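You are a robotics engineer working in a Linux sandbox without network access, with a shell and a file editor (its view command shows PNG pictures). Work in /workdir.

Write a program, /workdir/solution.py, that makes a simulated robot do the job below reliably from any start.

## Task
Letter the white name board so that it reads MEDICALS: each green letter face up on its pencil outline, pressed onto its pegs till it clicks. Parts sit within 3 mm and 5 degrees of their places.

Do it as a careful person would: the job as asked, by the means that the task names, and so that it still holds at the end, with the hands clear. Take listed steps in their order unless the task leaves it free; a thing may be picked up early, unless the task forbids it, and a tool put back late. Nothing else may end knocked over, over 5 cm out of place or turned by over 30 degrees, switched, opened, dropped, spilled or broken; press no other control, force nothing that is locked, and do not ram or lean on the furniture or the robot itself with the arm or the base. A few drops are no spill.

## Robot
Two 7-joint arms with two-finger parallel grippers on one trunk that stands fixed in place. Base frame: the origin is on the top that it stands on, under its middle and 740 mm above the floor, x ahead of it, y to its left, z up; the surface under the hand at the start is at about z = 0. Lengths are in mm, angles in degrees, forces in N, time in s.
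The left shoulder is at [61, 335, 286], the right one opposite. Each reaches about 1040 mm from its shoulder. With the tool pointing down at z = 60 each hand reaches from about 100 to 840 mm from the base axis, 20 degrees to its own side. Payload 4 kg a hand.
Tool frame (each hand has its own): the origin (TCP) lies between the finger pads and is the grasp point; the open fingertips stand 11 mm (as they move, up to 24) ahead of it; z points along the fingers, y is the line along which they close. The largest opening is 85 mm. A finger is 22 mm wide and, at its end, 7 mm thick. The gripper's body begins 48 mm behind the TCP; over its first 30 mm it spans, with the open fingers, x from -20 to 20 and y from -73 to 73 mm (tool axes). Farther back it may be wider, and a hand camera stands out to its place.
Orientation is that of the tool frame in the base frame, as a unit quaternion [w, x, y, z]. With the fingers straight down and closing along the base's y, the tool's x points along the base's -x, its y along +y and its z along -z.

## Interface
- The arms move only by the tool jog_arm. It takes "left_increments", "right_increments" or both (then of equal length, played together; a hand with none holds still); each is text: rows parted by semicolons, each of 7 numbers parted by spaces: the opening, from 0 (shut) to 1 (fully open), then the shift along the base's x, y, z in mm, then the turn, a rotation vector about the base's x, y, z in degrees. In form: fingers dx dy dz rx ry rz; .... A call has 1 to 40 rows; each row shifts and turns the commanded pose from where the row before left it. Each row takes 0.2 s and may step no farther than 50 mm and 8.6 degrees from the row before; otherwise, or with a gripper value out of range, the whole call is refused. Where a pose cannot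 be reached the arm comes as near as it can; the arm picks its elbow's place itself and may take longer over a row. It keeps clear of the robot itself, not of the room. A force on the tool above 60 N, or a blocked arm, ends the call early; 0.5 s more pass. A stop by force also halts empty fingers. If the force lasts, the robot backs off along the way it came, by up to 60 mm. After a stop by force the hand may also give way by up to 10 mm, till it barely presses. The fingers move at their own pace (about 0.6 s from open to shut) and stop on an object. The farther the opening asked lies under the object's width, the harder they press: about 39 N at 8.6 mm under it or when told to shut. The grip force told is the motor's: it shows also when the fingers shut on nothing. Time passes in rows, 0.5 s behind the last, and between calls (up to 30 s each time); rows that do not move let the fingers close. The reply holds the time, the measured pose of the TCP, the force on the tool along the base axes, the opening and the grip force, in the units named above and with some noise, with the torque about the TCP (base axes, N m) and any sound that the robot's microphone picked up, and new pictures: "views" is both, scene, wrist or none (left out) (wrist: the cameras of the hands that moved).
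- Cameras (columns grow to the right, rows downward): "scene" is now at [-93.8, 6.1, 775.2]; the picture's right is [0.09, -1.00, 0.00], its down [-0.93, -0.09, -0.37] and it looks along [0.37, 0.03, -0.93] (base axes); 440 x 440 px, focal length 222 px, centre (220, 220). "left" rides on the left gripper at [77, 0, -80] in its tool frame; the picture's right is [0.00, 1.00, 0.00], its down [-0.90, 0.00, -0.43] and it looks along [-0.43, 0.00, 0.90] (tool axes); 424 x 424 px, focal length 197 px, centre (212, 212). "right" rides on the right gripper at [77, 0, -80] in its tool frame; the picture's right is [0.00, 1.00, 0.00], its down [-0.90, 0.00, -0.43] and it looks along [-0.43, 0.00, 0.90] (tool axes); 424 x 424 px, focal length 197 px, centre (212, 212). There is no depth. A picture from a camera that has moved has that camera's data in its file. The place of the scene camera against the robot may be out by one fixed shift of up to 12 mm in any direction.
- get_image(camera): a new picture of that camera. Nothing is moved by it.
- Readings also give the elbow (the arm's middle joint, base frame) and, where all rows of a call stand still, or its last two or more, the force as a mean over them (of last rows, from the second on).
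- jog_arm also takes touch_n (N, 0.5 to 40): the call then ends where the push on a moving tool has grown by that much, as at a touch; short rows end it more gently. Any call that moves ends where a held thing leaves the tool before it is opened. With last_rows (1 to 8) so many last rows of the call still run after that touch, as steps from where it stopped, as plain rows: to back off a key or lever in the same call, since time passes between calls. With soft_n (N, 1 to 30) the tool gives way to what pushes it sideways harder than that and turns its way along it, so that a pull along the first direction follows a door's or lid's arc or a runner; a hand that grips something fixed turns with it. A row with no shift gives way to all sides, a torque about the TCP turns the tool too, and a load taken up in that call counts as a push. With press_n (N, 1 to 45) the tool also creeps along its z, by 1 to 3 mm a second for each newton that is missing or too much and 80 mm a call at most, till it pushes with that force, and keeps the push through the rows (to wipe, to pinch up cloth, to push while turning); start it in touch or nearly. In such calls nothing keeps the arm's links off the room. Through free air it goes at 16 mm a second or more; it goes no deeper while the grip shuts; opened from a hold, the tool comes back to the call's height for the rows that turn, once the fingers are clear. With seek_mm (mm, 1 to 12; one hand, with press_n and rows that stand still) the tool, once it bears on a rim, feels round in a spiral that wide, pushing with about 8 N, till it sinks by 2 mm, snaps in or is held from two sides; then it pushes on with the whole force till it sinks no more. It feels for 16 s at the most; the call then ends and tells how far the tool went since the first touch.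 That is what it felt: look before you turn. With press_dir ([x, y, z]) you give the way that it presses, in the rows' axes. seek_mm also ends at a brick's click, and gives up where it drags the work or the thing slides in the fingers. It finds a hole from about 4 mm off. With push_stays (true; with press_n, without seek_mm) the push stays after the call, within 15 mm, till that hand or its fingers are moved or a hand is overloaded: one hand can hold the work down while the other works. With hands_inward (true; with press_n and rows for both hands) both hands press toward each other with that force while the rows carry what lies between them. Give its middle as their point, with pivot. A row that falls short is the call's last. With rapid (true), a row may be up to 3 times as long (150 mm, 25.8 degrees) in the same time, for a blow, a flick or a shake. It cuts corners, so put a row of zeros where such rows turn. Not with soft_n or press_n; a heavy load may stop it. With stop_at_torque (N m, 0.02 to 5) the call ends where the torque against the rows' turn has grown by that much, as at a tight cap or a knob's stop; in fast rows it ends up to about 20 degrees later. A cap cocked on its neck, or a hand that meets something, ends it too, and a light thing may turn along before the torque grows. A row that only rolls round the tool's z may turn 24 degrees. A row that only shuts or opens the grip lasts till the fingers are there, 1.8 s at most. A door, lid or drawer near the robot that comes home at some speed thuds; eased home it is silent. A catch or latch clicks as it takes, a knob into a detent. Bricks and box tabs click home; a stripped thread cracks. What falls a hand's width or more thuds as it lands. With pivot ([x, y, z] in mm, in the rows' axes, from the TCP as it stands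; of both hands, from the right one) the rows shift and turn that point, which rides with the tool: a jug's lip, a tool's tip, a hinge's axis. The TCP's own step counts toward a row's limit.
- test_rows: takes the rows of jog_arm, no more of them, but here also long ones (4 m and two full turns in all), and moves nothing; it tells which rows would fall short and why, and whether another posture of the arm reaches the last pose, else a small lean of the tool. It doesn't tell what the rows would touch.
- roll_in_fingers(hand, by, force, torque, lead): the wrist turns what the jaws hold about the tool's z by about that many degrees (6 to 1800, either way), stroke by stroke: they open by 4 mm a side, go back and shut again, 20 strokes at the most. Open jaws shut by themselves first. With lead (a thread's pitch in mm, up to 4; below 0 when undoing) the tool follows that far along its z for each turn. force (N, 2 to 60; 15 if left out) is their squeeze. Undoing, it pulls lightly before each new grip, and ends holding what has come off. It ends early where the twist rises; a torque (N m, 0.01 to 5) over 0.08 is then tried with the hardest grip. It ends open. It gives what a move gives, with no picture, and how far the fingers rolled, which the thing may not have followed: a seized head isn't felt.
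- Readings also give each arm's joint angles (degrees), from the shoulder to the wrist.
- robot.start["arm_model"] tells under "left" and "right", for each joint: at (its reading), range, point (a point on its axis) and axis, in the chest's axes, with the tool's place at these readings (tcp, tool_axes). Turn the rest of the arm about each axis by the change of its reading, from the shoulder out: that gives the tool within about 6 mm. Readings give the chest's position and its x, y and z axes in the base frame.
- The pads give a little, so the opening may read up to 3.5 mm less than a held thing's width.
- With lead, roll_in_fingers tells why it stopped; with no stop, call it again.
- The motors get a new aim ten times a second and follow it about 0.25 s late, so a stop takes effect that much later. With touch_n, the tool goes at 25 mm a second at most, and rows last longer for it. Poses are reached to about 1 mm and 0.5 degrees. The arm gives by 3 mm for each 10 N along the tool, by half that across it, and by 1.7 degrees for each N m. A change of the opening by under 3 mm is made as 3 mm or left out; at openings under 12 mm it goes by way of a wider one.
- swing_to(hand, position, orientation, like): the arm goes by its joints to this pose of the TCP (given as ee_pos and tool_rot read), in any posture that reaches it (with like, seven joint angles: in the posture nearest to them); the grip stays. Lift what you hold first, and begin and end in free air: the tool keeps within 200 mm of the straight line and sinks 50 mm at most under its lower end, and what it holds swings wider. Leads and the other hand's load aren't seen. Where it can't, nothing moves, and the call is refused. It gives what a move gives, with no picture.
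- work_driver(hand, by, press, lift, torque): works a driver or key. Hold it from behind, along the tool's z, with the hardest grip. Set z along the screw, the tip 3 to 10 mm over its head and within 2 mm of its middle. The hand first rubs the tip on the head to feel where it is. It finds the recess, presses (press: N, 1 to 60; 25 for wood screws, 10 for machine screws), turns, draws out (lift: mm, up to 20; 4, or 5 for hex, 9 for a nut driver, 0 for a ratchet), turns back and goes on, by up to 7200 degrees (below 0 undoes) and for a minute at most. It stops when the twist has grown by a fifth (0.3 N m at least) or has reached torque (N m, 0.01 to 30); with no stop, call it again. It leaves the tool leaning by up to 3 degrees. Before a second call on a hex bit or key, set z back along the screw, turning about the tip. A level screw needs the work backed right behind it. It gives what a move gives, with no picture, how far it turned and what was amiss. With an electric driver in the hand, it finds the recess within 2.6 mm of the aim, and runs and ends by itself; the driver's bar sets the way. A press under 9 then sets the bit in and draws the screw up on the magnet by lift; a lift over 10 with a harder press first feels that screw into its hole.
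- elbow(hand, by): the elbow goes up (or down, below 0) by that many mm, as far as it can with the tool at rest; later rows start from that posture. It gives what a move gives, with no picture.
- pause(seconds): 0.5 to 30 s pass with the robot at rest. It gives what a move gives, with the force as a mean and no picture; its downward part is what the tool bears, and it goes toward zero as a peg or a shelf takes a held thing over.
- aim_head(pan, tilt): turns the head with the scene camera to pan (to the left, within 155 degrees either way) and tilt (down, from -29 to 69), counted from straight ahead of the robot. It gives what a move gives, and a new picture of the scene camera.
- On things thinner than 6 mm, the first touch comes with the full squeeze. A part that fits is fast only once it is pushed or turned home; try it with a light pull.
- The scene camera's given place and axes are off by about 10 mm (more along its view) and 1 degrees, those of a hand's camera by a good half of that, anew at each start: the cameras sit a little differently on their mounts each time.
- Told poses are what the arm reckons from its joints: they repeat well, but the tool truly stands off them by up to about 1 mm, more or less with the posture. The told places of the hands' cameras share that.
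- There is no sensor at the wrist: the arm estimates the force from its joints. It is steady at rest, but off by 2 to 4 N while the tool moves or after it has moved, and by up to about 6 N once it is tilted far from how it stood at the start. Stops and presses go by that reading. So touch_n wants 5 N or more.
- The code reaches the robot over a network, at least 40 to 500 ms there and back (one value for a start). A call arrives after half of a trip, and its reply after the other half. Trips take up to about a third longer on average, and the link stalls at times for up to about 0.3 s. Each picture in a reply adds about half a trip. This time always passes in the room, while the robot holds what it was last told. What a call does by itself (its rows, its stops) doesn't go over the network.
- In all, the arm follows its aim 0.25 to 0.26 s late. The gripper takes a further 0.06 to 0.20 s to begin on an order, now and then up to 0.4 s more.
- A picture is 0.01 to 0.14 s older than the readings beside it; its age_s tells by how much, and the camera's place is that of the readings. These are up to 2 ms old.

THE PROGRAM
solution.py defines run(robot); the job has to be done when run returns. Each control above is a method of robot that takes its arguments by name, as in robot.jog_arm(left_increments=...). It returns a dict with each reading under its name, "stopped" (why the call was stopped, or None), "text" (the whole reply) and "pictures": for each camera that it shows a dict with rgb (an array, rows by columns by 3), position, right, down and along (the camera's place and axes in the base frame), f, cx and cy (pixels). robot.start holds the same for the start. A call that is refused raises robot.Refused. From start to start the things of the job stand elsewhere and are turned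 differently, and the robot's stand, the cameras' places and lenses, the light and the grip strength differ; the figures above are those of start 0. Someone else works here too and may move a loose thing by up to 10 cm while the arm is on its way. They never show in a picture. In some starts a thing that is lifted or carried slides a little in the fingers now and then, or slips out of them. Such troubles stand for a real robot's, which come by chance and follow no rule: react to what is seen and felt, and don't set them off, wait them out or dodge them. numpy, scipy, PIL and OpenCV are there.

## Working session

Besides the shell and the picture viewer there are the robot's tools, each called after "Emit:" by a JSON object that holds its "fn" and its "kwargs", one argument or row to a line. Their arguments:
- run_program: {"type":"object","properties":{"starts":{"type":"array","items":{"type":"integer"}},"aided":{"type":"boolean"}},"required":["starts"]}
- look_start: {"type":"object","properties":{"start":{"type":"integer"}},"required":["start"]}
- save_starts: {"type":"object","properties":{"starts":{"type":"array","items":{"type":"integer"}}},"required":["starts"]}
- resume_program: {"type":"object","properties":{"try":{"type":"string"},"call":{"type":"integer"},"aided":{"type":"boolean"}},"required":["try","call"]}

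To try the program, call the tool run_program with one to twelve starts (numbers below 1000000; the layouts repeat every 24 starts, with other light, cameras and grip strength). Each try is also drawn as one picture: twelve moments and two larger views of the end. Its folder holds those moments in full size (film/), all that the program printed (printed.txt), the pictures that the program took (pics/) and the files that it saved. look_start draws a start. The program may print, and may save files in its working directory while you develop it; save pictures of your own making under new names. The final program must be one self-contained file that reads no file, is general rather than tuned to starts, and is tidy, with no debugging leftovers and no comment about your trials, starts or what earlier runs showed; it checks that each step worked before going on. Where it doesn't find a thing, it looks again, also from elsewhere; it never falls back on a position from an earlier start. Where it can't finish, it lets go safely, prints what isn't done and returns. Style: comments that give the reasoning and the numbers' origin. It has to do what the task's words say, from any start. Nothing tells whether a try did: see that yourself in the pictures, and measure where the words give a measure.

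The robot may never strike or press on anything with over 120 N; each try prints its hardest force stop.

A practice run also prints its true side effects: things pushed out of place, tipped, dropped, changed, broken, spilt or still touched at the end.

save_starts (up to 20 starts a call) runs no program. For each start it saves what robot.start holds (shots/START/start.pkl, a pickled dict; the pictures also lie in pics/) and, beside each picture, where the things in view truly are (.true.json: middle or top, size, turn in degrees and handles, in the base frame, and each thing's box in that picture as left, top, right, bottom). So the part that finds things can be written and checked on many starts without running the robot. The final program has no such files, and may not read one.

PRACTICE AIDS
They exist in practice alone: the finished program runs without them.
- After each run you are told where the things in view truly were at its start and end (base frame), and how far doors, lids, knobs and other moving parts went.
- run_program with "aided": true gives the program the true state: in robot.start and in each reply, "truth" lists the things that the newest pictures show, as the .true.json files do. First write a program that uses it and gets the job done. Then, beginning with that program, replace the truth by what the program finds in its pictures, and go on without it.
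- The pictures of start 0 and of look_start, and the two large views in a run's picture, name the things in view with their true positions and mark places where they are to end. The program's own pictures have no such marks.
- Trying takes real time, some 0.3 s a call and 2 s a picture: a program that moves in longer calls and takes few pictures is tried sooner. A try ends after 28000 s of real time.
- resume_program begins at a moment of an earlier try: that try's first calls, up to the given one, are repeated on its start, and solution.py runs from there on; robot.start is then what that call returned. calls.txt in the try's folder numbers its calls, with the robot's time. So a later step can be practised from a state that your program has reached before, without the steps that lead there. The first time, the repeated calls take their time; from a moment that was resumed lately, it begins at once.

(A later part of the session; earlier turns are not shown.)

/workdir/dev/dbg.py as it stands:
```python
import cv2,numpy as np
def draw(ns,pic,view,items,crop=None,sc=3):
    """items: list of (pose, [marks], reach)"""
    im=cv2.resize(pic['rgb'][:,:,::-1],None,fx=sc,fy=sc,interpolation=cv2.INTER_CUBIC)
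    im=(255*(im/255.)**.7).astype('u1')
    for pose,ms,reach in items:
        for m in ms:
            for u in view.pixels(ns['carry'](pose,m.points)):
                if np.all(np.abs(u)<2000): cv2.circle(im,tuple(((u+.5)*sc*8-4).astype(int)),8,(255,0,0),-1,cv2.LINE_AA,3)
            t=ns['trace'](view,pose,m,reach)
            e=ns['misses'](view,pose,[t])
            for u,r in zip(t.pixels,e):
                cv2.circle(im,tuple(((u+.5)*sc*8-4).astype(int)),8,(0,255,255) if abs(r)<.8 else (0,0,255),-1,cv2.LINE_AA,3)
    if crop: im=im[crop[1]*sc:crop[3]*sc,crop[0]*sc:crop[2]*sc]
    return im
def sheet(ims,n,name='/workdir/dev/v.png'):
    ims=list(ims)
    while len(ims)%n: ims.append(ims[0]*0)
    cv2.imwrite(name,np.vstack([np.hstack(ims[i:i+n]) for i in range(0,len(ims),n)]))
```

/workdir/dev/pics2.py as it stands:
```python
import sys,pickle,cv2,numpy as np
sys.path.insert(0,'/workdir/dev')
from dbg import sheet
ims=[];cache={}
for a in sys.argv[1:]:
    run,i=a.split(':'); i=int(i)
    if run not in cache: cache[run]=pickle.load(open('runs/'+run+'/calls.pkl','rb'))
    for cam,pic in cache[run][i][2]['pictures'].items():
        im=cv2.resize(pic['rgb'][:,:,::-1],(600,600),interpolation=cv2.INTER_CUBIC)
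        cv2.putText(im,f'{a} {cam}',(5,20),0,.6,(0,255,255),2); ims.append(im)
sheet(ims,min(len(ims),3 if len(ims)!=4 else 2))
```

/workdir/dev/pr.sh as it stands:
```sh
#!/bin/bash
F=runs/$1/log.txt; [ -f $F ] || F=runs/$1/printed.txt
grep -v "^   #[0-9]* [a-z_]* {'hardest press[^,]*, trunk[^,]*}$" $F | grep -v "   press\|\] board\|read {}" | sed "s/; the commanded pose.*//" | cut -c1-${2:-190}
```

```bash
cd /workdir; cat dev/src/c_find.py
```

```text
# ---------------------------------------------------------------- finding the board

def table_seen(view, points, known=False):
    """Where the blue table shows, among points of which it takes up a good part or a known one.

    Cameras have a colour cast, so the table is its own measure: white and grey things are less
    blue by 0.1 at least. Nearly black or blown-out pixels have no colour to go by.
    """
    blue, grey = view.sample("blue", points), view.sample("grey", points)
    lit = (grey > 40) & (grey < 230)
    sample = lit & known if (lit & known).sum() > 50 else lit
    return lit & (blue > np.percentile([*blue[sample], 0], 90) - 0.08)


def guess_board(view, middle, span):
    """The board's pose to about 5 mm, within span of middle, or None.

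    A model of a white board with red writing along its top, ringed by table, is tried at all
    places and headings. Whatever is dark or out of the picture counts neither for nor against.
    """
    cell, half = 5.0, 55
    steps = np.arange(-span - half * cell, span + half * cell + 1, cell)
    points = grid(middle[0] + steps, middle[1] + steps, BOARD_TOP)
    table = table_seen(view, points)
    light = view.sample("light", points)
    white = ((light > 110) & ~table).astype(np.float32) - table
    red = np.nan_to_num(np.clip(view.sample("red", points) / (light + 20) * 3 - 0.3, 0, 1))
    local = grid(*[np.arange(-half, half + 1) * cell] * 2, 0)
    best = (0.0, None)
    for heading in range(0, 360, 3):
        x, y, _ = np.moveaxis(carry(turn("z", -heading), local), -1, 0)
        out = np.maximum(np.abs(x) - BOARD_HALF[0], np.abs(y) - BOARD_HALF[1])
        inside, ring = out < 0, (out > 0) & (out < 30)
        writing = (np.abs(x) < 137) & (y > 15) & (y < 48)
        shape = inside / inside.sum() - ring / ring.sum()
        paint = writing / writing.sum() - 2 * (inside & ~writing) / inside.sum()
        score = (cv2.matchTemplate(white, shape.astype(np.float32), cv2.TM_CCORR) / 2
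                 + cv2.matchTemplate(red, paint.astype(np.float32), cv2.TM_CCORR))
        _, top, _, (column, row) = cv2.minMaxLoc(score)
        if top > best[0]:
            best = (top, shift(*points[row + half, column + half]) @ turn("z", heading))
    return best[1] if best[0] > 0.6 else None


def fit_board(view, pose, marks):
    """The board as this picture shows it, or None if its markings aren't near the given pose."""

    def near(start):
        return fit(view, start, marks, (3, 3, 2, 0.4, 0.4, 1, 0.1), (5, 3, 2))

    best = near(pose)
    if min(best.share_x, best.share_y) < 0.7 or norm(step_between(pose, best.pose)[:3]) > 3:
        # Only the border is far enough from other lines for a wide search, though the board's dark
        # side can pass for it. With its ends out of the picture it says nothing about the place
        # along the board. Hence several starts are tried, first across the board and then along it.
        pose = max((fit(view, pose @ shift(0, y), [BAND], (8, 8, 6, 1, 1, 2, 0.01), (14, 8, 4))
                    for y in (0, -12, 12)), key=lambda found: found.share).pose
        best = max([best] + [near(pose @ shift(x)) for x in range(-21, 22, 7)],
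                   key=lambda found: found.firm_x * (found.share_y > 0.5))
    # At a wrong place along the board, up to 0.38 of the marks meet some line by chance. At the
    # right one, sunlight may wash out half of the pencil lines.
    return best.pose if best.share_x > 0.43 and best.share_y > 0.5 and best.firm_x > 20 else None


def calibrate(views, poses, marks):
    """The camera's mount and the board's pose from views of it, each with its own fitted pose.

    The board lies level at a known height. Seen from several headings and places, only the true
    mount makes it stand still. Also returns the largest disagreement in mm that is left.
    """
    traces = [[trace(view, pose, m, 2) for m in marks] for view, pose in zip(views, poses)]
    start = level(poses[0], BOARD_TOP)

    def errors(x):
        for view in views:
            view.mount = nudge(x[:6])
        board = start @ nudge((x[6], x[7], 0, 0, 0, x[8]))
        return [misses(view, board, t) for view, t in zip(views, traces)]

    spread = np.array((10, 10, 10, 2, 2, 2, 20, 20, 3), float)
    x = least_squares(lambda x: np.r_[np.concatenate(errors(x * spread)), x], np.zeros(9),
                      loss="soft_l1").x * spread
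    x = solve(lambda x: np.concatenate(errors(x)), spread, x)
    worst = max(np.percentile(np.abs(e), 80) for e in errors(x))
    return nudge(x[:6]), start @ nudge((x[6], x[7], 0, 0, 0, x[8])), worst


def level(pose, z):
    return shift(*pose[:2, 3], z) @ turn("z", bearing(pose[:, 0]))


def learn_writing(views, poses):
    """Marks on the edges of the board's red writing, which no letter ever covers."""
    cell = 0.5
    points = grid(np.arange(-200, 200, cell), np.arange(10, 56, cell), 0)
    total = weights = 1e-9
    for view, pose in zip(views, poses):
        spots = carry(pose, points)
        light = view.sample("light", spots)
        # Near views count most; fingers in the way are dark.
        weight = (light > 70) * (200 / norm(spots - view.camera[:3, 3], axis=-1)) ** 6
        total = total + weight * np.nan_to_num(view.sample("red", spots))
        weights = weights + weight
    red = cv2.GaussianBlur(total / weights, (0, 0), 1.0)
    edge = (np.percentile(red, 97) + np.percentile(red, 30)) / 2
    down, right = np.gradient(red, cell)
    slope = np.hypot(right, down) + 1e-9
    away = (red - edge) / slope
    rows, columns = np.nonzero((np.abs(away) < cell / 2) & (slope > 0.3 * edge))
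    rows, columns = rows[::5], columns[::5]
    normals = at_height(-np.stack([right, down], -1) / slope[..., None], 0)[rows, columns]
    return Marks(points[rows, columns] + normals * away[rows, columns, None], normals, "red", 0.0)


# ---------------------------------------------------------------- finding the letters

CELL = 2.0   # of the rectified pictures in which letters are read
SHAPES = [name for name in OUTLINES if name != "I"]
KEYS = [(name, heading) for name in SHAPES for heading in range(0, 360, 6)]


def stencil(name, heading):
    """A letter's face on 40 x 40 cells, with zero mean and unit length, for correlation."""
    fine = np.zeros((320, 320), np.uint8)
    rings = [carry(turn("z", heading), at_height(ring, 0))[:, :2] for ring in OUTLINES[name]]
    cv2.fillPoly(fine, [np.round(ring * 8 / CELL + 159.5).astype(np.int32) for ring in rings], 255)
    face = cv2.resize(fine, (40, 40), interpolation=cv2.INTER_AREA).ravel().astype(np.float32)
    return (face - face.mean()) / norm(face - face.mean())


STENCILS = np.array([stencil(*key) for key in KEYS])
RING = np.array([carry(turn("z", angle), (34, 0, THICK / 2)) for angle in range(0, 360, 15)])


def green_mask(view, points, board):
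    """Which points of a level grid look as green as a letter."""
    green, grey = np.nan_to_num(view.sample("green", points)), view.sample("grey", points)
    # The median is the table with the camera's cast. Grain adds up to 0.06; a letter adds 0.1 even
    # in glare.
    tint = green / (grey + 1)
    mask = (green > 6) & (tint > np.median([*tint[grey > 40][::17], 0]) + 0.09)
    # Yellow passes that test, and so do the board's own sides.
    mask &= view.sample("red", points) < 0
    return mask & ((off_board(board, view.onto(points, 0)) > 3) | (off_board(board, points) < -10))


def patches(mask, points):
    """The points of each patch in a grid's mask that is about as large as a letter, or a few."""
    cell = norm(points[0, 1] - points[0, 0])
    # 5 mm drops the board's border (3 mm) and keeps the letters' strokes (11 mm).
    size = int(5 / cell) + 1
    mask = cv2.morphologyEx(mask.astype(np.uint8), cv2.MORPH_OPEN, np.ones((size, size)))
    count, labels, stats, _ = cv2.connectedComponentsWithStats(mask)
    return [points[labels == k] for k in range(1, count)
            if 250 < stats[k, cv2.CC_STAT_AREA] * cell ** 2 < 9000]


def box_round(points):
    """The frame of the smallest rectangle round level points, y along it; its width and length."""
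    middle, size, angle = cv2.minAreaRect(points[:, :2].astype(np.float32))
    frame = shift(*middle, points[0, 2]) @ turn("z", angle if size[0] < size[1] else angle + 90)
    return frame, min(size), max(size)


def green_spots(view, board):
    """The middles of the green patches that a hand camera is near enough to read."""
    eye = view.camera[:3, 3]
    steps = np.arange(-330, 331, CELL)
    ahead = view.onto(eye + view.camera[:3, 2], THICK)
    points = grid(ahead[0] + steps, ahead[1] + steps, THICK)
    spots = []
    for patch in patches(green_mask(view, points, board), points):
        spots.append(patch.mean(0))
        frame, _, length = box_round(patch)
        # A long patch may be two letters that touch.
        if length > 80:
            spots += list(carry(frame, [(0, side * (length / 2 - 26), 0) for side in (-1, 1)]))
    # Beyond 450 mm a stroke is under 5 pixels wide; at a flat angle the sides hide the gaps.
    return [spot for spot in spots if norm(spot - eye) < min(450, 2 * (eye[2] - THICK))]


def off_board(board, points):
    """How far points lie outside the board's outline; below 0 inside."""
    return (np.abs(carry(inv(board), points)[..., :2]) - BOARD_HALF).max(-1)


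def match_letters(view, plane):
    """For each shape its likeness and best pose, its back on a plane near that plane's origin."""
    steps = (np.arange(60) - 29.5) * CELL
    green = np.nan_to_num(view.sample("green", carry(plane, grid(steps, steps, THICK))))
    # Faces are more than twice as green as the letters' sides.
    face = np.clip(green / max(np.percentile(green[15:45, 15:45], 93), 10), 0.3, 0.7)
    windows = np.lib.stride_tricks.sliding_window_view(face, (40, 40)).reshape(-1, 1600)
    windows = windows - windows.mean(1, keepdims=True)
    likeness = windows @ STENCILS.T / (norm(windows, axis=1, keepdims=True) + 1e-3)
    matches = []
    for name in SHAPES:
        own = likeness * [key[0] == name for key in KEYS]
        window, k = np.unravel_index(own.argmax(), own.shape)
        row, column = divmod(window, 21)
        pose = shift((column - 10) * CELL, (row - 10) * CELL) @ turn("z", KEYS[k][1])
        matches.append((own.max(), name, plane @ pose))
    return sorted(matches, key=lambda match: -match[0])


FLAT = (3, 3, 0.7, 0.3, 0.3, 4, 0.2)   # expected errors of a letter that lies on the table
ASKEW = (3, 3, 4, 6, 6, 4, 0.2)        # of one that may lean on something
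HELD = (2, 1, 1.5, 0.7, 2, 1.5, 0.3)   # of one that may have slid between the pads
STILL = (0.01,) * 6 + (0.3,)           # and of one that hasn't


def fit_lying(view, name, pose):
    """How much of a loose letter's outline shows near a pose, and its exact pose if most does."""
    base = BOARD_TOP if pose[2, 3] > BOARD_TOP / 2 else 0.0
    # At the highest it lies on another letter. A larger ring, like a roll of tape, would fit as a
    # C that floats above that.
    highest = base + THICK + 4
    flat = fit(view, pose, [FACES[name]], FLAT, (5, 3, 2, 2))
    if flat.share < 0.85:
        askew = fit(view, pose, [FACES[name]], ASKEW, (5, 3, 2, 2))
        if askew.share > max(flat.share + 0.1, 0.75) and -5 < askew.pose[2, 3] < highest:
            return askew.share, askew.pose
    if flat.share < 0.7 or not -10 < flat.pose[2, 3] < highest:
        return flat.share, None
    if flat.pose[2, 3] > base + 3.5 or lean(flat.pose) > 5:
        return flat.share, flat.pose
    # It lies flat, so its height is known better than the picture tells it.
    face = view.onto(carry(flat.pose, (0, 0, THICK)), base + THICK)
    return flat.share, shift(*face[:2], base) @ turn("z", bearing(flat.pose[:, 0]))


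def find_bar(view, plane, share):
    """The rough frame of a bar like the I at a plane's origin, or None.

    What has that share of the green at the origin belongs to the bar. The frame stands under the
    top's far edge, with x across the bar and toward the camera.
    """
    steps = np.arange(-50.0, 51)
    points = carry(plane, grid(steps, steps, 14))
    green = cv2.GaussianBlur(np.nan_to_num(view.sample("green", points)), (0, 0), 1.0)
    grey = np.nanmedian(view.sample("grey", points[15:-15, 15:-15]))
    floor = max(min(share * np.median(green[47:54, 47:54]), 0.4 * grey), 4)
    labels = cv2.connectedComponents((green > floor).astype(np.uint8))[1]
    if not labels[50, 50]:
        return None
    patch = (labels == labels[50, 50]).astype(np.uint8)
    # A green bar that has no table round it is a part of something else.
    around = cv2.dilate(patch, np.ones((19, 19))) > cv2.dilate(patch, np.ones((7, 7)))
    if plane[2, 3] == 0 and table_seen(view, points)[around].sum() <= 0.2 * around.sum():
        return None
    cells = grid(steps, steps, 0)[patch > 0]
    bar, width, length = box_round(cells)
    if not (48 < length < 72 and 10 < width < 38 and len(cells) > 0.78 * width * length):
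        return None
    bar = plane @ bar
    if carry(inv(bar), view.camera[:3, 3])[0] < 0:
        bar = bar @ turn("z", 180)
    eye = carry(inv(bar), view.camera[:3, 3] - (0, 0, 14))
    slant = np.abs(eye[:2]) / eye[2]
    if width > 22 + THICK * slant[0] or length > 60 + THICK * slant[1]:
        return None
    # The edges far from the camera are those of the top; the near ones may belong to the sides.
    return bar @ shift(-width / 2, np.sign(eye[1]) * (27.5 - length / 2))


def bar_section(view, bar):
    """The width of the bar's top, which is the I's face or a side of it, and where it begins."""
    starts, along = np.arange(-8, 8, 0.25), np.arange(-20, 21)

    def step(layer, x, z):
        before, after = (view.sample(layer, carry(bar, grid(starts + x + side, along, z)))
                         for side in (-0.7, 0.7))
        return np.nan_to_num(after - before).mean(0)

    def edge(x, z, greener):
        """The logarithm lets a faint edge between top and side count beside the outer ones."""
        green = step("green", x, z)
        green = np.clip(greener * green, 0, None) if greener else np.abs(green)
        return np.log(np.abs(step("luma", x, z)) + 2 * green + 3)

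    options = []
    for wide, high in ((BAR_WIDE, THICK), (THICK, BAR_WIDE)):
        score = edge(0, high, 1) + edge(wide, high, 0) + edge(wide, 0, -1)
        options.append((score.max(), wide, starts[score.argmax()]))
    log("section", round(options[0][0] - options[1][0], 2))
    return max(options)[1:]


def shows_holes(view, name, pose):
    """Whether the two peg holes show, with the letter in this pose."""
    steps, dark = np.arange(-7, 7.1, 0.5), 0
    for x, y in HOLES[name]:
        luma = view.sample("luma", carry(pose, grid(x + steps, y + steps, 0)))
        luma = cv2.blur(np.nan_to_num(luma), (5, 5))
        # Shade may fall across a letter, so a spot is compared with those 4.5 mm (9 cells) from it.
        beside = np.min([luma[:-18, 9:-9], luma[18:, 9:-9], luma[9:-9, :-18], luma[9:-9, 18:]], 0)
        dark += (beside - luma[9:-9, 9:-9]) / (beside + 10) / 2
    log("holes", name, round(dark.max(), 2))
    # Holes are darker by a third at least; grain makes up to 0.07.
    return dark.max() > 0.14


def read_bar(view, plane, former):
    """The pose of the I, on whichever side it lies, if the patch at the plane's origin is a bar.

    Where the picture can't tell to which side the face of a lying I looks, a former pose decides.
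    """
    # A side has a third of the face's green; but so may a glow on the table or a thing nearby.
    bars = (find_bar(view, plane, share) for share in (0.25, 0.55))
    bar = next((bar for bar in bars if bar is not None), None)
    if bar is None:
        return None
    wide, start = bar_section(view, bar)
    middle = bar @ shift(start + wide / 2)
    if wide == BAR_WIDE:
        down = middle @ FACE_DOWN
        return down if shows_holes(view, "I", down) else fit_lying(view, "I", middle)[1]
    toward, away = middle @ LYING, middle @ turn("z", 180) @ LYING
    eye = carry(inv(middle), view.camera[:3, 3])
    if shows_holes(view, "I", away):
        return away
    # The near side has to be some 6 pixels high for its holes to show for certain.
    certain = BAR_WIDE * (eye[0] - THICK / 2) / (eye @ eye) * view.focal > 6
    return toward if certain or former is None or former[:3, 2] @ bar[:3, 0] > 0 else away


def read_patch(view, plane, former):
    """The name and pose of the letter that lies on a plane at its origin, or twice None."""
    pose = read_bar(view, plane, former)
    if pose is not None:
        return "I", pose
    # With glare on it an E can look like an L, so the outlines decide among the likeliest three.
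    fits = [(*fit_lying(view, name, pose), name)
            for likeness, name, pose in match_letters(view, plane)[:3] if likeness > 0.5]
    _, pose, name = max(fits, key=lambda found: found[0], default=(0, None, None))
    if pose is None:
        return None, None
    down = pose @ FACE_DOWN @ turn("z", 180 if name in "EDC" else 0)
    if name not in "LS" and shows_holes(view, name.upper(), down):
        return name.upper(), down
    return (name, pose) if name in WORD else (None, None)


def read_letters(view, board, seated, known):
    """The poses of the loose letters that a hand camera's picture shows well."""
    # Letters that are accounted for are blanked, or one that has fallen against them would merge.
    view, found = view.without(seated), {}
    for spot in green_spots(view, board):
        # A letter that has slipped from the fingers may lie on the board, askew on its pegs.
        raised = view.onto(spot, BOARD_TOP + THICK)
        planes = [shift(*spot[:2], 0)] if off_board(board, spot) > 0 else []
        if off_board(board, raised) < 15:
            planes.append(shift(*raised[:2], BOARD_TOP))
        for plane in planes:
            name, pose = read_patch(view, plane, known.get("I"))
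            # A part of a letter can pass for another letter, so a ring round it has to show.
            if name and name not in seated and view.clear(middle_of(pose) + RING).all():
                found[name] = pose
                view = view.without({name: pose})
                break
    return found


def find_slab(views, spot, board, known, widest):
    """The frame under a letter that stands on edge near a spot, with x across it, or None.

    What is green in all views makes up a slice of it. Slices are taken at all heights, as the
    letter may stand on a curve or show only its top out of the shade.
    """
    steps, options = np.arange(-70.0, 71), []
    base = BOARD_TOP if off_board(board, spot) < 0 else 0.0
    views = [view.without(known, [0]) for view in views]
    for z in base + np.arange(0, 46, 5):
        points = grid(spot[0] + steps, spot[1] + steps, z)
        green = np.all([green_mask(view, points, board) for view in views], 0)
        # Glare in a hollow, or the gap between two strokes, can cut a slice in two.
        bridged = cv2.morphologyEx(green.astype(np.uint8), cv2.MORPH_CLOSE, np.ones((15, 15)))
        for patch in patches(green, points) + patches(bridged, points):
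            frame, width, length = box_round(patch)
            if width < widest and 30 < length < 70 and norm(frame[:2, 3] - spot[:2]) < 40:
                # Slanting sights widen a slice, so the fullest thin one is the truest; blur makes
                # the letter's 16 mm look like 18.
                options.append((max(width, 18) ** 2 / len(patch), level(frame, base)))
                log("footprint", z, frame[:2, 3], round(bearing(frame[:, 0])), round(width), round(length), round(options[-1][0], 2))
    return cheapest(options, default=(0, None))[1]


def on_table(view, pose):
    """Whether table shows round a letter. Things beside it hide up to half; a dish hides all."""
    around = grid(*[np.arange(-150, 151, 4.0)] * 2, 0)
    ring = np.abs(norm(around, axis=-1) - 36) < 6
    return table_seen(view, around + middle_of(pose))[ring].mean() > 0.15


def middle_of(pose):
    return carry(pose, (0, 0, THICK / 2))


def face_apart(one, other):
    """The distance between the middles of a letter's face in two poses."""
    return norm(carry(one, (0, 0, THICK)) - carry(other, (0, 0, THICK)))


def lies_at(view, name, place):
    """Whether a picture shows a letter within 2 mm and 3 degrees of its place on the board."""
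    # One picture tells little about depth and lean, so they count as right unless it objects.
    found = fit(view, place, [FACES[name]], (0.5, 0.5, 0.3, 0.1, 0.1, 0.7, 0.2), (3, 2))
    log("lies", name, round(found.share, 2), step_between(place, found.pose))
    return (found.share > 0.7 and face_apart(place, found.pose) < 2
            and norm(step_between(place, found.pose)[3:]) < 3)


def find_hold(view, name, tool, hold, seated):
    """The tool's pose in the frame of the letter that it holds, or None if that has slid far."""
    letter = tool @ inv(hold)
    points, normals = FACES[name][:2]
    x, y, _ = np.abs(carry(inv(hold), points)).T
    # The pads give, and hide 0.7 mm of the edges that they touch.
    pinched = (x < 12) & (y > y[x < 12].max(initial=0) - 0.8)
    points = points - 0.7 * normals * pinched[:, None]
    # An edge shows against the letter's own side, but not against the face of another letter.
    own = view.covered({name: letter}, np.linspace(0, THICK, 9))
    view.layers["behind"] = view.covered(seated, [THICK]) * (1 - own)
    shows = view.sample("behind", carry(letter, points + 2 * normals)[None])[0] == 0
    # In this frame the pads let the letter slide along x and z, and turn about y.
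    frame = shift(*hold[:2, 3]) @ turn("z", bearing(hold[:, 1]) + 90)
    expected = letter @ frame
    free = shows & ~pinched
    if free.sum() < 20:
        return None
    # The I has only two edges that count, and the hand's shadow can blot out most of one.
    enough = 0.45 if name == "I" else 0.7
    # A picture tells the depth poorly, so the letter is taken not to have moved if that fits, or
    # else by little. The pinched edges lie in shade and mislead; they count only for a real slide.
    for used, spread, reaches, needed, most in ((free, STILL, (2, 2), 0.85, 1),
                                                (free, HELD, (5, 3, 3, 2, 2), enough, 2.5),
                                                (shows, HELD, (5, 3, 3, 2, 2), 0.83, np.inf)):
        marks = Marks(carry(inv(frame), points[used]), normals[used] @ frame[:3, :3], "green", 0.0)
        found = fit(view, expected, [marks], spread, reaches, faint=True)
        log("hand", name, "%.2f %.2f %.2f" % (found.share, found.share_x, shows.mean()), step_between(np.eye(4), inv(letter @ frame) @ found.pose))
        slid = norm(step_between(expected, found.pose))
        if found.share > needed and found.share_x > min(needed + 0.1, 0.8) and slid < most:
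            return frame @ inv(found.pose) @ tool
    return None


# ---------------------------------------------------------------- the room

class Room:
    """A map of where any picture has shown bare table, and of the distances to everything else."""

    CELL = 10.0
    POINTS = grid(np.arange(-200, 1300, CELL), np.arange(-1000, 1200, CELL), 0)

    def __init__(self):
        self.seen = np.zeros(self.POINTS.shape[:2], np.uint8)
        self.certain = self.seen.copy()   # table even if the camera's told pose is off
        self.maps = {}

    def distances(self, mask):
        return self.CELL * cv2.distanceTransform(mask, cv2.DIST_L2, 5)

    def note(self, view, board):
        eye = view.camera[:3, 3]
        far = norm(self.POINTS - eye, axis=-1)
        near = far < 2.3 * eye[2]
        shown = near & table_seen(view, self.POINTS, near & (self.certain > 0))
        if view.on_hand:
            # The fingers, in the lower half of the picture, have a blue sheen.
            shown &= view.pixels(self.POINTS)[..., 1] < view.centre[1]
        shown = cv2.medianBlur(shown.astype(np.uint8), 3)
        self.seen |= shown
        self.certain |= self.distances(shown) > view.doubt * far ** 2 / eye[2]
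        # Only the largest piece is the table; a window may be blue as well.
        _, labels, stats, _ = cv2.connectedComponentsWithStats(self.seen, connectivity=4)
        bare = (labels == 1 + np.argmax([*stats[1:, cv2.CC_STAT_AREA], 0])).astype(np.uint8)
        sure = bare & self.certain
        if not sure.any():
            return
        table = cv2.fillConvexPoly(np.zeros_like(bare), cv2.convexHull(cv2.findNonZero(sure)), 1)
        # The small things on the table are under 50 mm high. What is over 170 mm across both ways,
        # other than the board, may be a wall or stand tall.
        taken = 1 - bare
        if board is not None:
            taken[off_board(board, self.POINTS) < 25] = 0
        tall = cv2.morphologyEx(taken, cv2.MORPH_OPEN, np.ones((17, 17)))
        for name, free in (("low", sure), ("tall", table & ~tall), ("edge", table)):
            self.maps[name] = self.distances(free) - self.distances(1 - free)

    def vacate(self, point):
        """A letter has been taken from here, so the table that it hid is bare."""
        for mask in (self.seen, self.certain):
            mask[norm((self.POINTS - point)[..., :2], axis=-1) < 45] = 1

    def gap(self, name, points):
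        """Distance to the nearest "low" thing, "tall" thing or table "edge"; below 0 beyond it."""
        where = np.round((np.asarray(points)[..., :2] - self.POINTS[0, 0, :2]) / self.CELL)
        where = np.clip(where.astype(int), 0, np.subtract(self.seen.shape[::-1], 1))
        return self.maps[name][where[..., 1], where[..., 0]]
```

```bash
cd /workdir; ls runs | tail -30; cat dev/pb.sh; cat dev/build.sh; cat dev/final.sh
```

```text
039_start415
039_start416
039_start417
039_start418
039_start419
040_start324
040_start325
040_start326
040_start327
040_start328
040_start329
040_start330
040_start331
040_start332
040_start333
040_start334
040_start335
041_start331
042_start336
042_start337
042_start338
042_start339
042_start340
042_start341
042_start342
042_start343
042_start344
042_start345
042_start346
042_start347
#!/bin/bash
dev/pr.sh $1 ${2:-170} | grep -v "holes\|\] miss\|\] hand\|\] lies\|\] section\|\] touch\|\] hover\|\] grip\|POSTURE\|\] via\|DROPPED" | sed 's/np.float64//g; s/\(\.[0-9][0-9]\)[0-9]*/\1/g'
#!/bin/bash
cd /workdir; cat dev/src/*.py dev/debug.py dev/${1:-x5}.py > solution.py; python3 -m pyflakes solution.py 2>/dev/null | head; python3 -c "import solution"
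#!/bin/bash
cd /workdir
cat dev/src/*.py | grep -v -E '^\s*(if [^:]*: )?log\(' > solution.py
python3 dev/lint.py solution.py; python3 -c "import solution"
awk 'length>100{print FILENAME": "FNR": "length}' solution.py | head -80
grep -n " log(" solution.py
```

```bash
cd /workdir; dev/pb.sh 042_start336 150 | awk -F'[][]' '$2>=440' | head -120
```

```text
[5 t17] leads [[277.0, -624.0], [377.0, -281.0], [474.0, -257.0], [686.0, -195.0], [425.0, -136.0], [572.0, -145.0], [367.0, -4.0], [537.0, 91.0], [45
[7 t22] BOARD [-16.71   6.46   1.14  -0.16   0.08   0.51]
[46 t132] read {'L': ([424.4, 125.5, 0.0], 0)}
[55 t156] read {'I': ([357.6, -4.0, 6.2], 90), 'M': ([296.0, 45.8, 13.0], 14), 'S': ([509.7, 92.4, 0.0], 0)}
[57 t162] read {'I': ([358.3, -4.7, 6.2], 90), 'M': ([294.7, 47.0, 10.7], 16), 'S': ([509.6, 90.8, 0.0], 0)}
[59 t168] read {'I': ([357.4, -4.5, 6.2], 90), 'M': ([294.7, 46.8, 11.0], 15), 'S': ([509.2, 91.8, 0.0], 0)}
[61 t174] read {'I': ([356.8, -6.5, 6.2], 90), 'S': ([509.0, 91.1, 0.0], 0)}
[61 t174] footprint 0.0 [392.34  11.8 ] 165 15 50 0.53
[61 t174] footprint 0.0 [392.66  12.08] 165 15 50 0.49
[61 t174] footprint 5.0 [392.77  11.85] 164 17 52 0.43
[61 t174] footprint 5.0 [392.92  11.59] 164 18 54 0.4
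[61 t174] footprint 10.0 [394.07  11.94] 162 18 53 0.4
[61 t174] footprint 10.0 [393.87  11.34] 162 18 55 0.38
[61 t174] footprint 15.0 [394.23  10.48] 160 18 52 0.43
[61 t174] footprint 15.0 [394.63  10.25] 160 19 53 0.46
[61 t174] footprint 20.0 [394.99   8.55] 157 19 50 0.57
[61 t174] footprint 20.0 [395.23   8.45] 157 19 50 0.56
[61 t174] footprint 25.0 [394.87   6.64] 153 19 48 0.69
[61 t174] footprint 25.0 [394.87   6.64] 153 19 48 0.64
[61 t174] PLAN S left 1.13 Grip(x=0, y=0, heading=0, width=54, pressing=0) True tilt 0
[64 t182] read {'S': ([508.7, 90.3, 0.0], 0)}
[82 t211] PLAN M right 1.15 Grip(x=0, y=0, heading=90, width=52, pressing=0) True tilt 0
[86 t222] read {'I': ([352.5, -9.5, 6.2], 90), 'M': ([291.3, 44.7, 11.4], 15)}
[95 t243] BOARD [-1.9  -4.67 -0.2   0.02 -0.04 -1.1 ]
[95 t243] read {'M': ([169.2, 119.3, 25.2], 11)}
[95 t243] PLAN L right 0.63 Grip(x=0, y=0, heading=0, width=62, pressing=inf) False tilt 60
[98 t251] read {'L': ([386.6, 4.9, 2.2], 17), 'I': ([358.4, -7.3, 6.2], 90)}
[98 t251] PLAN M right 9.27 Grip(x=0, y=0, heading=90, width=52, pressing=0) True tilt 0
[446 t1058] read {'I': ([304.1, -31.1, 0.0], 0)}
[450 t1069] read {'I': ([305.9, -25.0, 6.2], 90)}
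[450 t1069] footprint 0.0 [392.36  11.5 ] 165 16 51 0.48
[450 t1069] footprint 0.0 [392.21  11.33] 164 17 51 0.42
[450 t1069] footprint 5.0 [392.83  11.62] 167 18 52 0.41
[450 t1069] footprint 5.0 [392.77  11.37] 167 18 53 0.39
[450 t1069] footprint 10.0 [394.16  11.44] 163 18 54 0.4
[450 t1069] footprint 10.0 [394.27  11.06] 163 19 55 0.4
[450 t1069] footprint 15.0 [394.18   9.91] 161 18 53 0.43
[450 t1069] footprint 15.0 [394.64   9.75] 161 19 53 0.45
[450 t1069] footprint 20.0 [394.78   8.09] 156 18 50 0.54
[450 t1069] footprint 20.0 [395.05   7.98] 156 19 50 0.55
[450 t1069] footprint 25.0 [392.97   6.7 ] 159 18 47 0.67
[450 t1069] footprint 25.0 [395.39   5.72] 153 19 47 0.71
[450 t1069] PLAN L left 5.64 Grip(x=0, y=0, heading=0, width=62, pressing=inf) False tilt 60
[453 t1080] read {'L': ([390.4, 6.4, -0.3], 9)}
[453 t1080] PLAN L left 2.34 Grip(x=-9, y=0, heading=0, width=54, pressing=0) True tilt 10
[461 t1097] read {'I': ([304.0, -31.1, 0.0], 0)}
[465 t1108] read {'I': ([306.4, -25.3, 6.2], 90)}
[465 t1108] footprint 0.0 [392.06  11.37] 164 16 51 0.46
[465 t1108] footprint 0.0 [392.21  11.45] 165 16 51 0.42
[465 t1108] footprint 5.0 [393.18  11.42] 166 18 53 0.41
[465 t1108] footprint 5.0 [393.18  11.42] 166 18 53 0.38
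[465 t1108] footprint 10.0 [394.45  10.98] 163 19 54 0.42
[465 t1108] footprint 10.0 [394.37  10.73] 163 19 55 0.4
[465 t1108] footprint 15.0 [394.98   9.4 ] 159 20 53 0.5
[465 t1108] footprint 15.0 [395.     9.27] 159 20 53 0.48
[465 t1108] footprint 20.0 [395.65   7.72] 156 20 51 0.6
[465 t1108] footprint 20.0 [395.54   7.49] 156 20 51 0.57
[465 t1108] footprint 25.0 [395.61   5.51] 152 19 47 0.72
[465 t1108] footprint 25.0 [395.56   5.42] 152 19 47 0.68
[465 t1108] PLAN L right 5.75 Grip(x=0, y=0, heading=0, width=62, pressing=inf) False tilt 60
[469 t1119] read {'L': ([385.3, 4.9, 2.9], 17)}
[469 t1119] PLAN L right 3.43 Grip(x=-9, y=0, heading=180, width=54, pressing=0) True tilt -10
[472 t1124] read {'I': ([303.2, -31.6, 0.0], 0), 'L': ([373.5, 9.0, 11.9], 43)}
[472 t1124] PLAN I right 20.0 Grip(x=0, y=0, heading=0, width=54, pressing=0) True tilt 0
[472 t1124] DRAG I [320.14 -45.43   8.  ] [ 35.   -60.62   0.  ]
[483 t1156] read {'I': ([381.8, 9.6, 6.2], 90)}
[483 t1156] PLAN I right 0.0 Grip(x=0, y=0, heading=0, width=54, pressing=inf) False tilt 60
[486 t1161] read {'I': ([396.1, 3.4, 6.2], 90)}
[493 t1180] read {'I': ([312.1, -40.7, 0.0], 0)}
[495 t1187] read {'I': ([311.6, -40.5, 0.0], 0)}
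[497 t1192] read {'I': ([398.9, 4.2, 6.2], 90)}
[497 t1192] footprint 0.0 [312.93 -40.18] 40 8 50 0.87
[497 t1192] footprint 0.0 [312.93 -40.18] 40 8 50 0.87
[497 t1192] footprint 5.0 [311.95 -38.91] 40 13 57 0.5
[497 t1192] footprint 5.0 [311.95 -38.91] 40 13 57 0.5
[497 t1192] footprint 10.0 [312.57 -39.41] 41 17 58 0.36
[497 t1192] footprint 10.0 [312.57 -39.41] 41 17 58 0.36
[497 t1192] footprint 15.0 [312.65 -39.41] 41 18 58 0.33
[497 t1192] footprint 15.0 [312.65 -39.41] 41 18 58 0.33
[497 t1192] footprint 20.0 [312.77 -40.01] 41 15 56 0.41
[497 t1192] footprint 20.0 [312.77 -40.01] 41 15 56 0.41
[497 t1192] footprint 25.0 [313.7 -40.8] 41 10 52 0.68
[497 t1192] footprint 25.0 [313.7 -40.8] 41 10 52 0.68
[497 t1192] PLAN I left 6.0 Grip(x=0, y=0, heading=90, width=16.0, pressing=inf) False tilt 0
[500 t1202] read {'I': ([401.6, 7.6, 6.2], 90)}
[504 t1210] spot [404.     6.93   6.25] -120.00
[508 t1222] down [ 0.3   0.2  -0.48  0.   -0.   -0.27]
[510 t1225] PLAN I left 0.0 Grip(x=0, y=0, heading=0, width=54, pressing=inf) False tilt 60
[516 t1236] read {'I': ([404.6, 8.6, 6.2], 90)}
[516 t1236] PLAN I left 0.7 Grip(x=0, y=0, heading=0, width=54, pressing=inf) False tilt 60
[522 t1248] spot [500.   0.   0.] -59.99
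[528 t1264] down [-0.27  0.33 -3.75 -0.11  0.14 -0.31]
[530 t1268] PLAN I left 0.01 Grip(x=0, y=0, heading=0, width=54, pressing=0) True tilt 0
[534 t1276] read {'L': ([495.2, 13.2, 0.0], 0)}
[537 t1280] read {'L': ([494.8, 12.6, 0.0], 0)}
[539 t1285] read {'I': ([311.1, -40.4, 0.0], 0)}
[539 t1285] PLAN I left 4.54 Grip(x=(0.0), y=(0.0), heading=270, width=(12.54), pressing=inf) False tilt 0
[542 t1290] read {'I': ([311.3, -39.8, 0.0], 0)}
[545 t1298] spot [375.  25.   0.] 0.0
[550 t1309] down [ 0.44  0.01  0.18 -0.16  0.02 -0.09]
[552 t1312] PLAN I left 0.01 Grip(x=0, y=0, heading=0, width=54, pressing=0) True tilt 0
[555 t1319] read {'I': ([374.0, 24.7, 0.0], 0)}
[585 t1374] leads [[277.0, -624.0], [685.0, -194.0], [531.0, 10.0], [190.0, 113.0], [208.0, -36.0], [226.0, -185.0]]
[587 t1379] BOARD [-5.08 -4.61  0.24 -0.03 -0.08 -1.16]
[593 t1388] read {'L': ([492.1, 10.9, 0.0], 0)}
[606 t1414] leads [[276.0, -624.0], [684.0, -195.0], [530.0, 10.0], [192.0, 111.0], [207.0, -39.0], [222.0, -188.0]]
[614 t1433] read {'L': ([494.6, 11.4, 0.0], 0)}
[625 t1456] leads [[277.0, -624.0], [686.0, -194.0], [531.0, 10.0], [191.0, 110.0], [206.0, -39.0], [221.0, -188.0]]
[633 t1471] read {'L': ([492.4, 12.2, 0.0], 0)}
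[645 t1496] leads [[277.0, -624.0], [686.0, -194.0], [531.0, 10.0], [188.0, 110.0], [203.0, -39.0], [218.0, -188.0]]
[653 t1510] read {'L': ([493.0, 10.1, 0.0], 0)}
[665 t1534] leads [[277.0, -624.0], [685.0, -195.0], [531.0, 10.0], [190.0, 108.0], [205.0, -41.0], [220.0, -190.0]]
[673 t1549] read {'L': ([494.1, 10.3, 0.0], 0)}
[685 t1574] leads [[277.0, -624.0], [686.0, -195.0], [530.0, 10.0], [192.0, 110.0], [208.0, -39.0], [223.0, -189.0]]
[693 t1588] read {'L': ([492.2, 11.0, 0.0], 0)}
[705 t1611] leads [[277.0, -624.0], [685.0, -194.0], [531.0, 10.0], [190.0, 110.0], [205.0, -40.0], [220.0, -189.0]]
```

```bash
cd /workdir; grep -E "PLAN|Trouble|DRAG" runs/042_start336/printed.txt | cut -c1-130 | sed 's/np.float64//g' | head -90; python3 dev/pics2.py 042_start336:453 042_start336:469 042_start336:472 042_start336:465
```

```text
(no output)
```

View /workdir/dev/v.png

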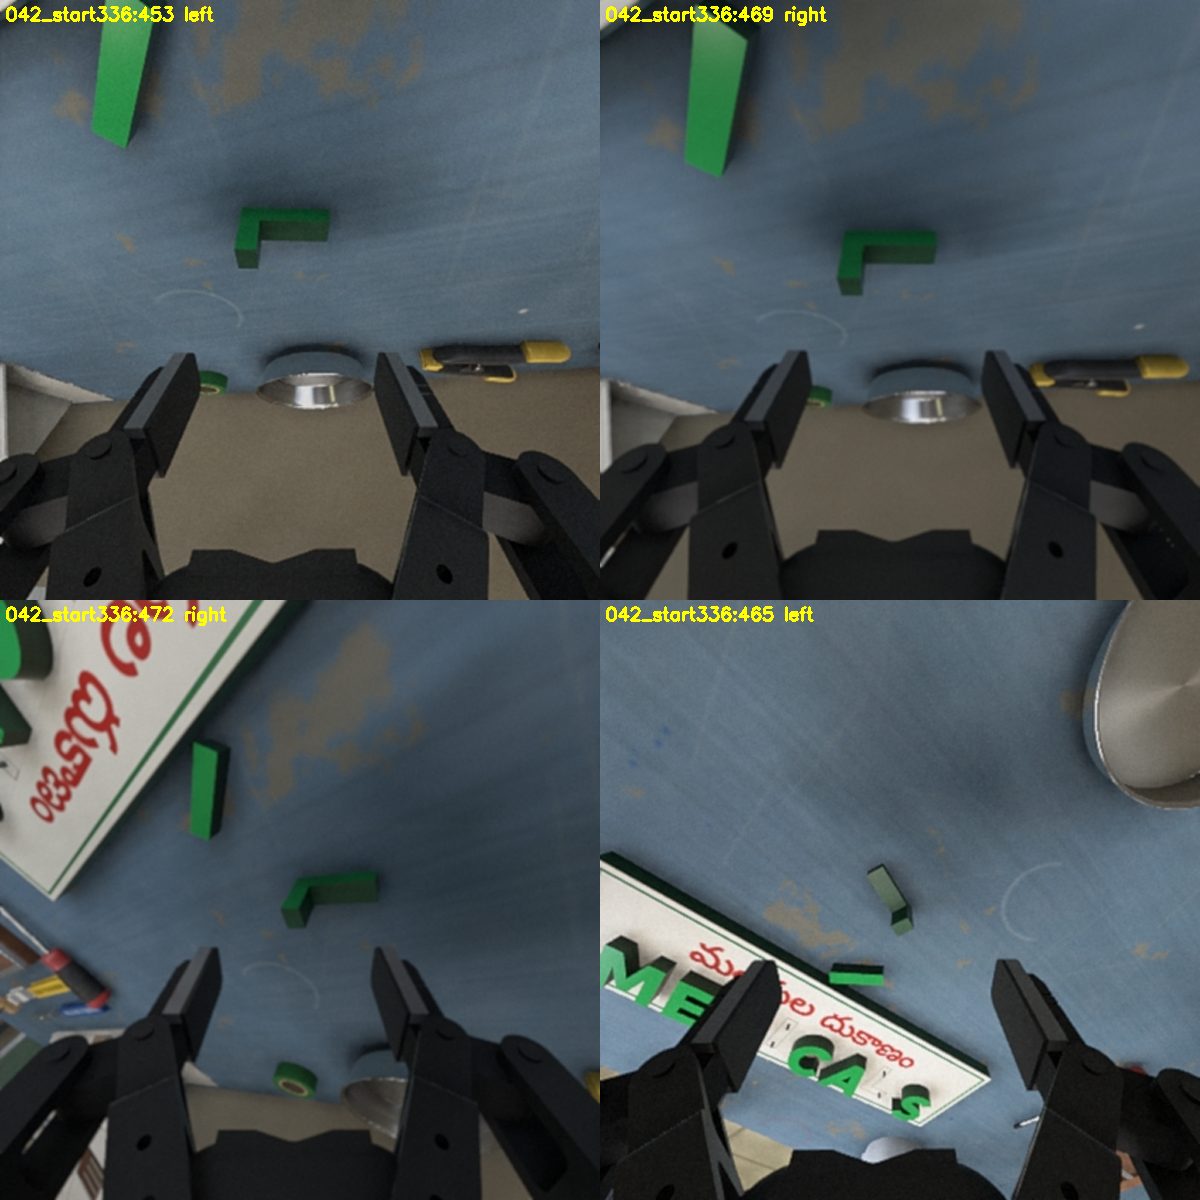

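```bash
cd /workdir; dev/pb.sh 042_start340 150 | grep -v footprint | awk -F'[][]' '$2>=250' | head -70
```

```text
[5 t18] leads [[215.0, -583.0], [387.0, -298.0], [463.0, -244.0], [366.0, -182.0], [501.0, -153.0], [613.0, -140.0], [406.0, 45.0], [438.0, 224.0], [4
[7 t23] BOARD [-5.34 -6.62  0.34  0.08  0.6  -0.24]
[9 t28] BOARD [ 6.99  1.4   1.58 -0.56  0.49  0.  ]
[33 t83] PLAN M right 0.94 Grip(x=0, y=0, heading=90, width=52, pressing=0) True tilt 0
[36 t88] read {'M': ([496.2, -153.1, 0.0], 0)}
   DROP at [252.1, 156.8, 95.8]
[44 t114] read {'M': ([248.8, 170.1, 18.0], 0), 'D': ([429.2, 217.2, 0.0], 0), 'L': ([160.6, 346.5, 0.0], 0)}
[44 t114] PLAN M right 2.24 Grip(x=0, y=0, heading=270, width=52, pressing=0) True tilt 0
[47 t124] read {'M': ([248.9, 170.4, 18.0], 0)}
[65 t152] PLAN E right 0.57 Grip(x=-2, y=0, heading=180, width=54, pressing=0) True tilt 0
[68 t165] read {'I': ([465.2, -237.4, 6.2], 90), 'E': ([362.0, -182.6, 0.0], 0)}
[88 t205] BOARD [ 5.7  -2.67 -1.63 -0.17 -0.55 -0.14]
[90 t209] BOARD [-2.62  6.64 -1.24  0.09 -0.06 -0.01]
[92 t217] BOARD [ -1.84 -10.46  -1.78  -0.23   0.02   0.03]
[92 t217] calibrated left [ 4.35  2.83  0.42 -0.26 -0.01  0.02] [223.37  18.31  18.    -0.    -0.   -93.03] 0.30
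[92 t217] PLAN D left 0.36 Grip(x=-7, y=0, heading=0, width=54, pressing=0) True tilt 0
[95 t225] read {'D': ([429.9, 215.7, 0.0], 0)}
   DROP at [295.8, 103.5, 95.2]
   DROP at [429.7, -199.5, 114.4]
   DROP at [469.0, 5.9, 107.1]
   DROP at [441.9, 251.1, 90.7]
   DROP at [346.8, 54.5, 94.8]
[252 t558] read {'L': ([373.2, 36.4, 0.0], 0)}
[252 t558] PLAN L left 0.95 Grip(x=-9, y=0, heading=0, width=54, pressing=0) True tilt 0
[255 t562] read {'L': ([373.2, 35.8, 0.0], 0)}
[279 t599] leads [[613.0, -140.0], [534.0, 11.0], [207.0, -569.0], [232.0, 168.0], [224.0, 18.0], [216.0, -132.0]]
[292 t624] off wall False True 27 18
[296 t632] off wall True False 18 204
[304 t644] leads [[216.0, -584.0], [613.0, -140.0], [533.0, 11.0], [232.0, 168.0], [224.0, 19.0], [216.0, -131.0]]
[315 t665] read {'I': ([529.3, 11.8, 6.2], 90)}
[315 t665] PLAN I left 0.19 Grip(x=0, y=0, heading=0, width=54, pressing=inf) False tilt 60
[323 t681] read {'I': ([529.5, 11.8, 6.2], 90)}
[323 t681] PLAN I left 0.9 Grip(x=0, y=0, heading=0, width=54, pressing=inf) False tilt 60
[331 t697] read {'I': ([529.1, 12.5, 6.2], 90)}
[331 t697] PLAN I left 1.54 Grip(x=0, y=0, heading=0, width=54, pressing=inf) False tilt 60
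[339 t712] read {'I': ([529.0, 12.2, 6.2], 90)}
[339 t712] PLAN I right 1.62 Grip(x=0, y=0, heading=0, width=54, pressing=inf) False tilt 60
   REFUSED swing_to it found no way there; nothing moved [553.68, 30.19, 152.0]
[362 t758] leads [[613.0, -140.0], [533.0, 11.0], [206.0, -556.0], [231.0, 168.0], [223.0, 18.0], [215.0, -132.0]]
[370 t774] read {'I': ([520.5, 7.4, 0.0], 0)}
[370 t774] PLAN I right 0.04 Grip(x=0, y=0, heading=180, width=54, pressing=0) True tilt 0
[378 t795] read {'I': ([530.6, 9.4, 6.2], 90)}
[378 t795] PLAN I right 1.78 Grip(x=0, y=0, heading=0, width=54, pressing=inf) False tilt 60
[386 t816] read {'I': ([520.7, 7.9, 0.0], 0)}
[386 t816] PLAN I left 0.6 Grip(x=0, y=0, heading=180, width=54, pressing=0) True tilt 0
[407 t874] leads [[214.0, -586.0], [613.0, -141.0], [533.0, 12.0], [231.0, 169.0], [224.0, 20.0], [216.0, -130.0]]
[432 t933] leads [[215.0, -584.0], [613.0, -140.0], [533.0, 11.0], [231.0, 170.0], [223.0, 20.0], [216.0, -130.0]]
[452 t971] leads [[215.0, -586.0], [613.0, -140.0], [533.0, 12.0], [231.0, 169.0], [223.0, 20.0], [216.0, -130.0]]
[472 t1008] leads [[215.0, -584.0], [613.0, -141.0], [533.0, 11.0], [232.0, 168.0], [224.0, 19.0], [216.0, -131.0]]
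[483 t1028] read {'I': ([529.6, 12.2, 6.2], 90)}
[483 t1028] PLAN I left 2.29 Grip(x=0, y=0, heading=0, width=54, pressing=inf) False tilt 60
[491 t1044] read {'I': ([518.1, 7.9, 0.5], 8)}
[491 t1044] PLAN I left 0.44 Grip(x=0, y=0, heading=0, width=54, pressing=0) True tilt 0
[494 t1050] read {'I': ([520.2, 6.9, 0.0], 0)}
[500 t1061] read {'I': ([519.9, 6.2, 0.0], 0)}
[500 t1061] PLAN I left 4.5 Grip(x=(0.0), y=(0.0), heading=90, width=(12.54), pressing=inf) False tilt 0
[508 t1075] read {'I': ([520.0, 6.2, 0.0], 0)}
[508 t1075] PLAN I right 5.12 Grip(x=(0.0), y=(0.0), heading=270, width=(12.54), pressing=inf) False tilt 0
[528 t1121] PLAN I right 0.64 Grip(x=0, y=0, heading=0, width=54, pressing=inf) False tilt 60
[542 t1153] PLAN I right 6.54 Grip(x=0, y=0, heading=90, width=16.0, pressing=inf) False tilt 0
[556 t1185] PLAN I right 24.34 Grip(x=0, y=0, heading=0, width=54, pressing=inf) False tilt 60
[556 t1185] DRAG I [ 208.02 -581.98    5.48] [-70.   0.   0.]
[579 t1246] leads [[613.0, -141.0], [533.0, 11.0], [139.0, -542.0], [231.0, 168.0], [223.0, 18.0], [215.0, -132.0]]
```

```bash
cd /workdir; python3 dev/pics2.py 042_start340:315 042_start340:319 042_start340:370 042_start340:373
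```

```text
(no output)
```

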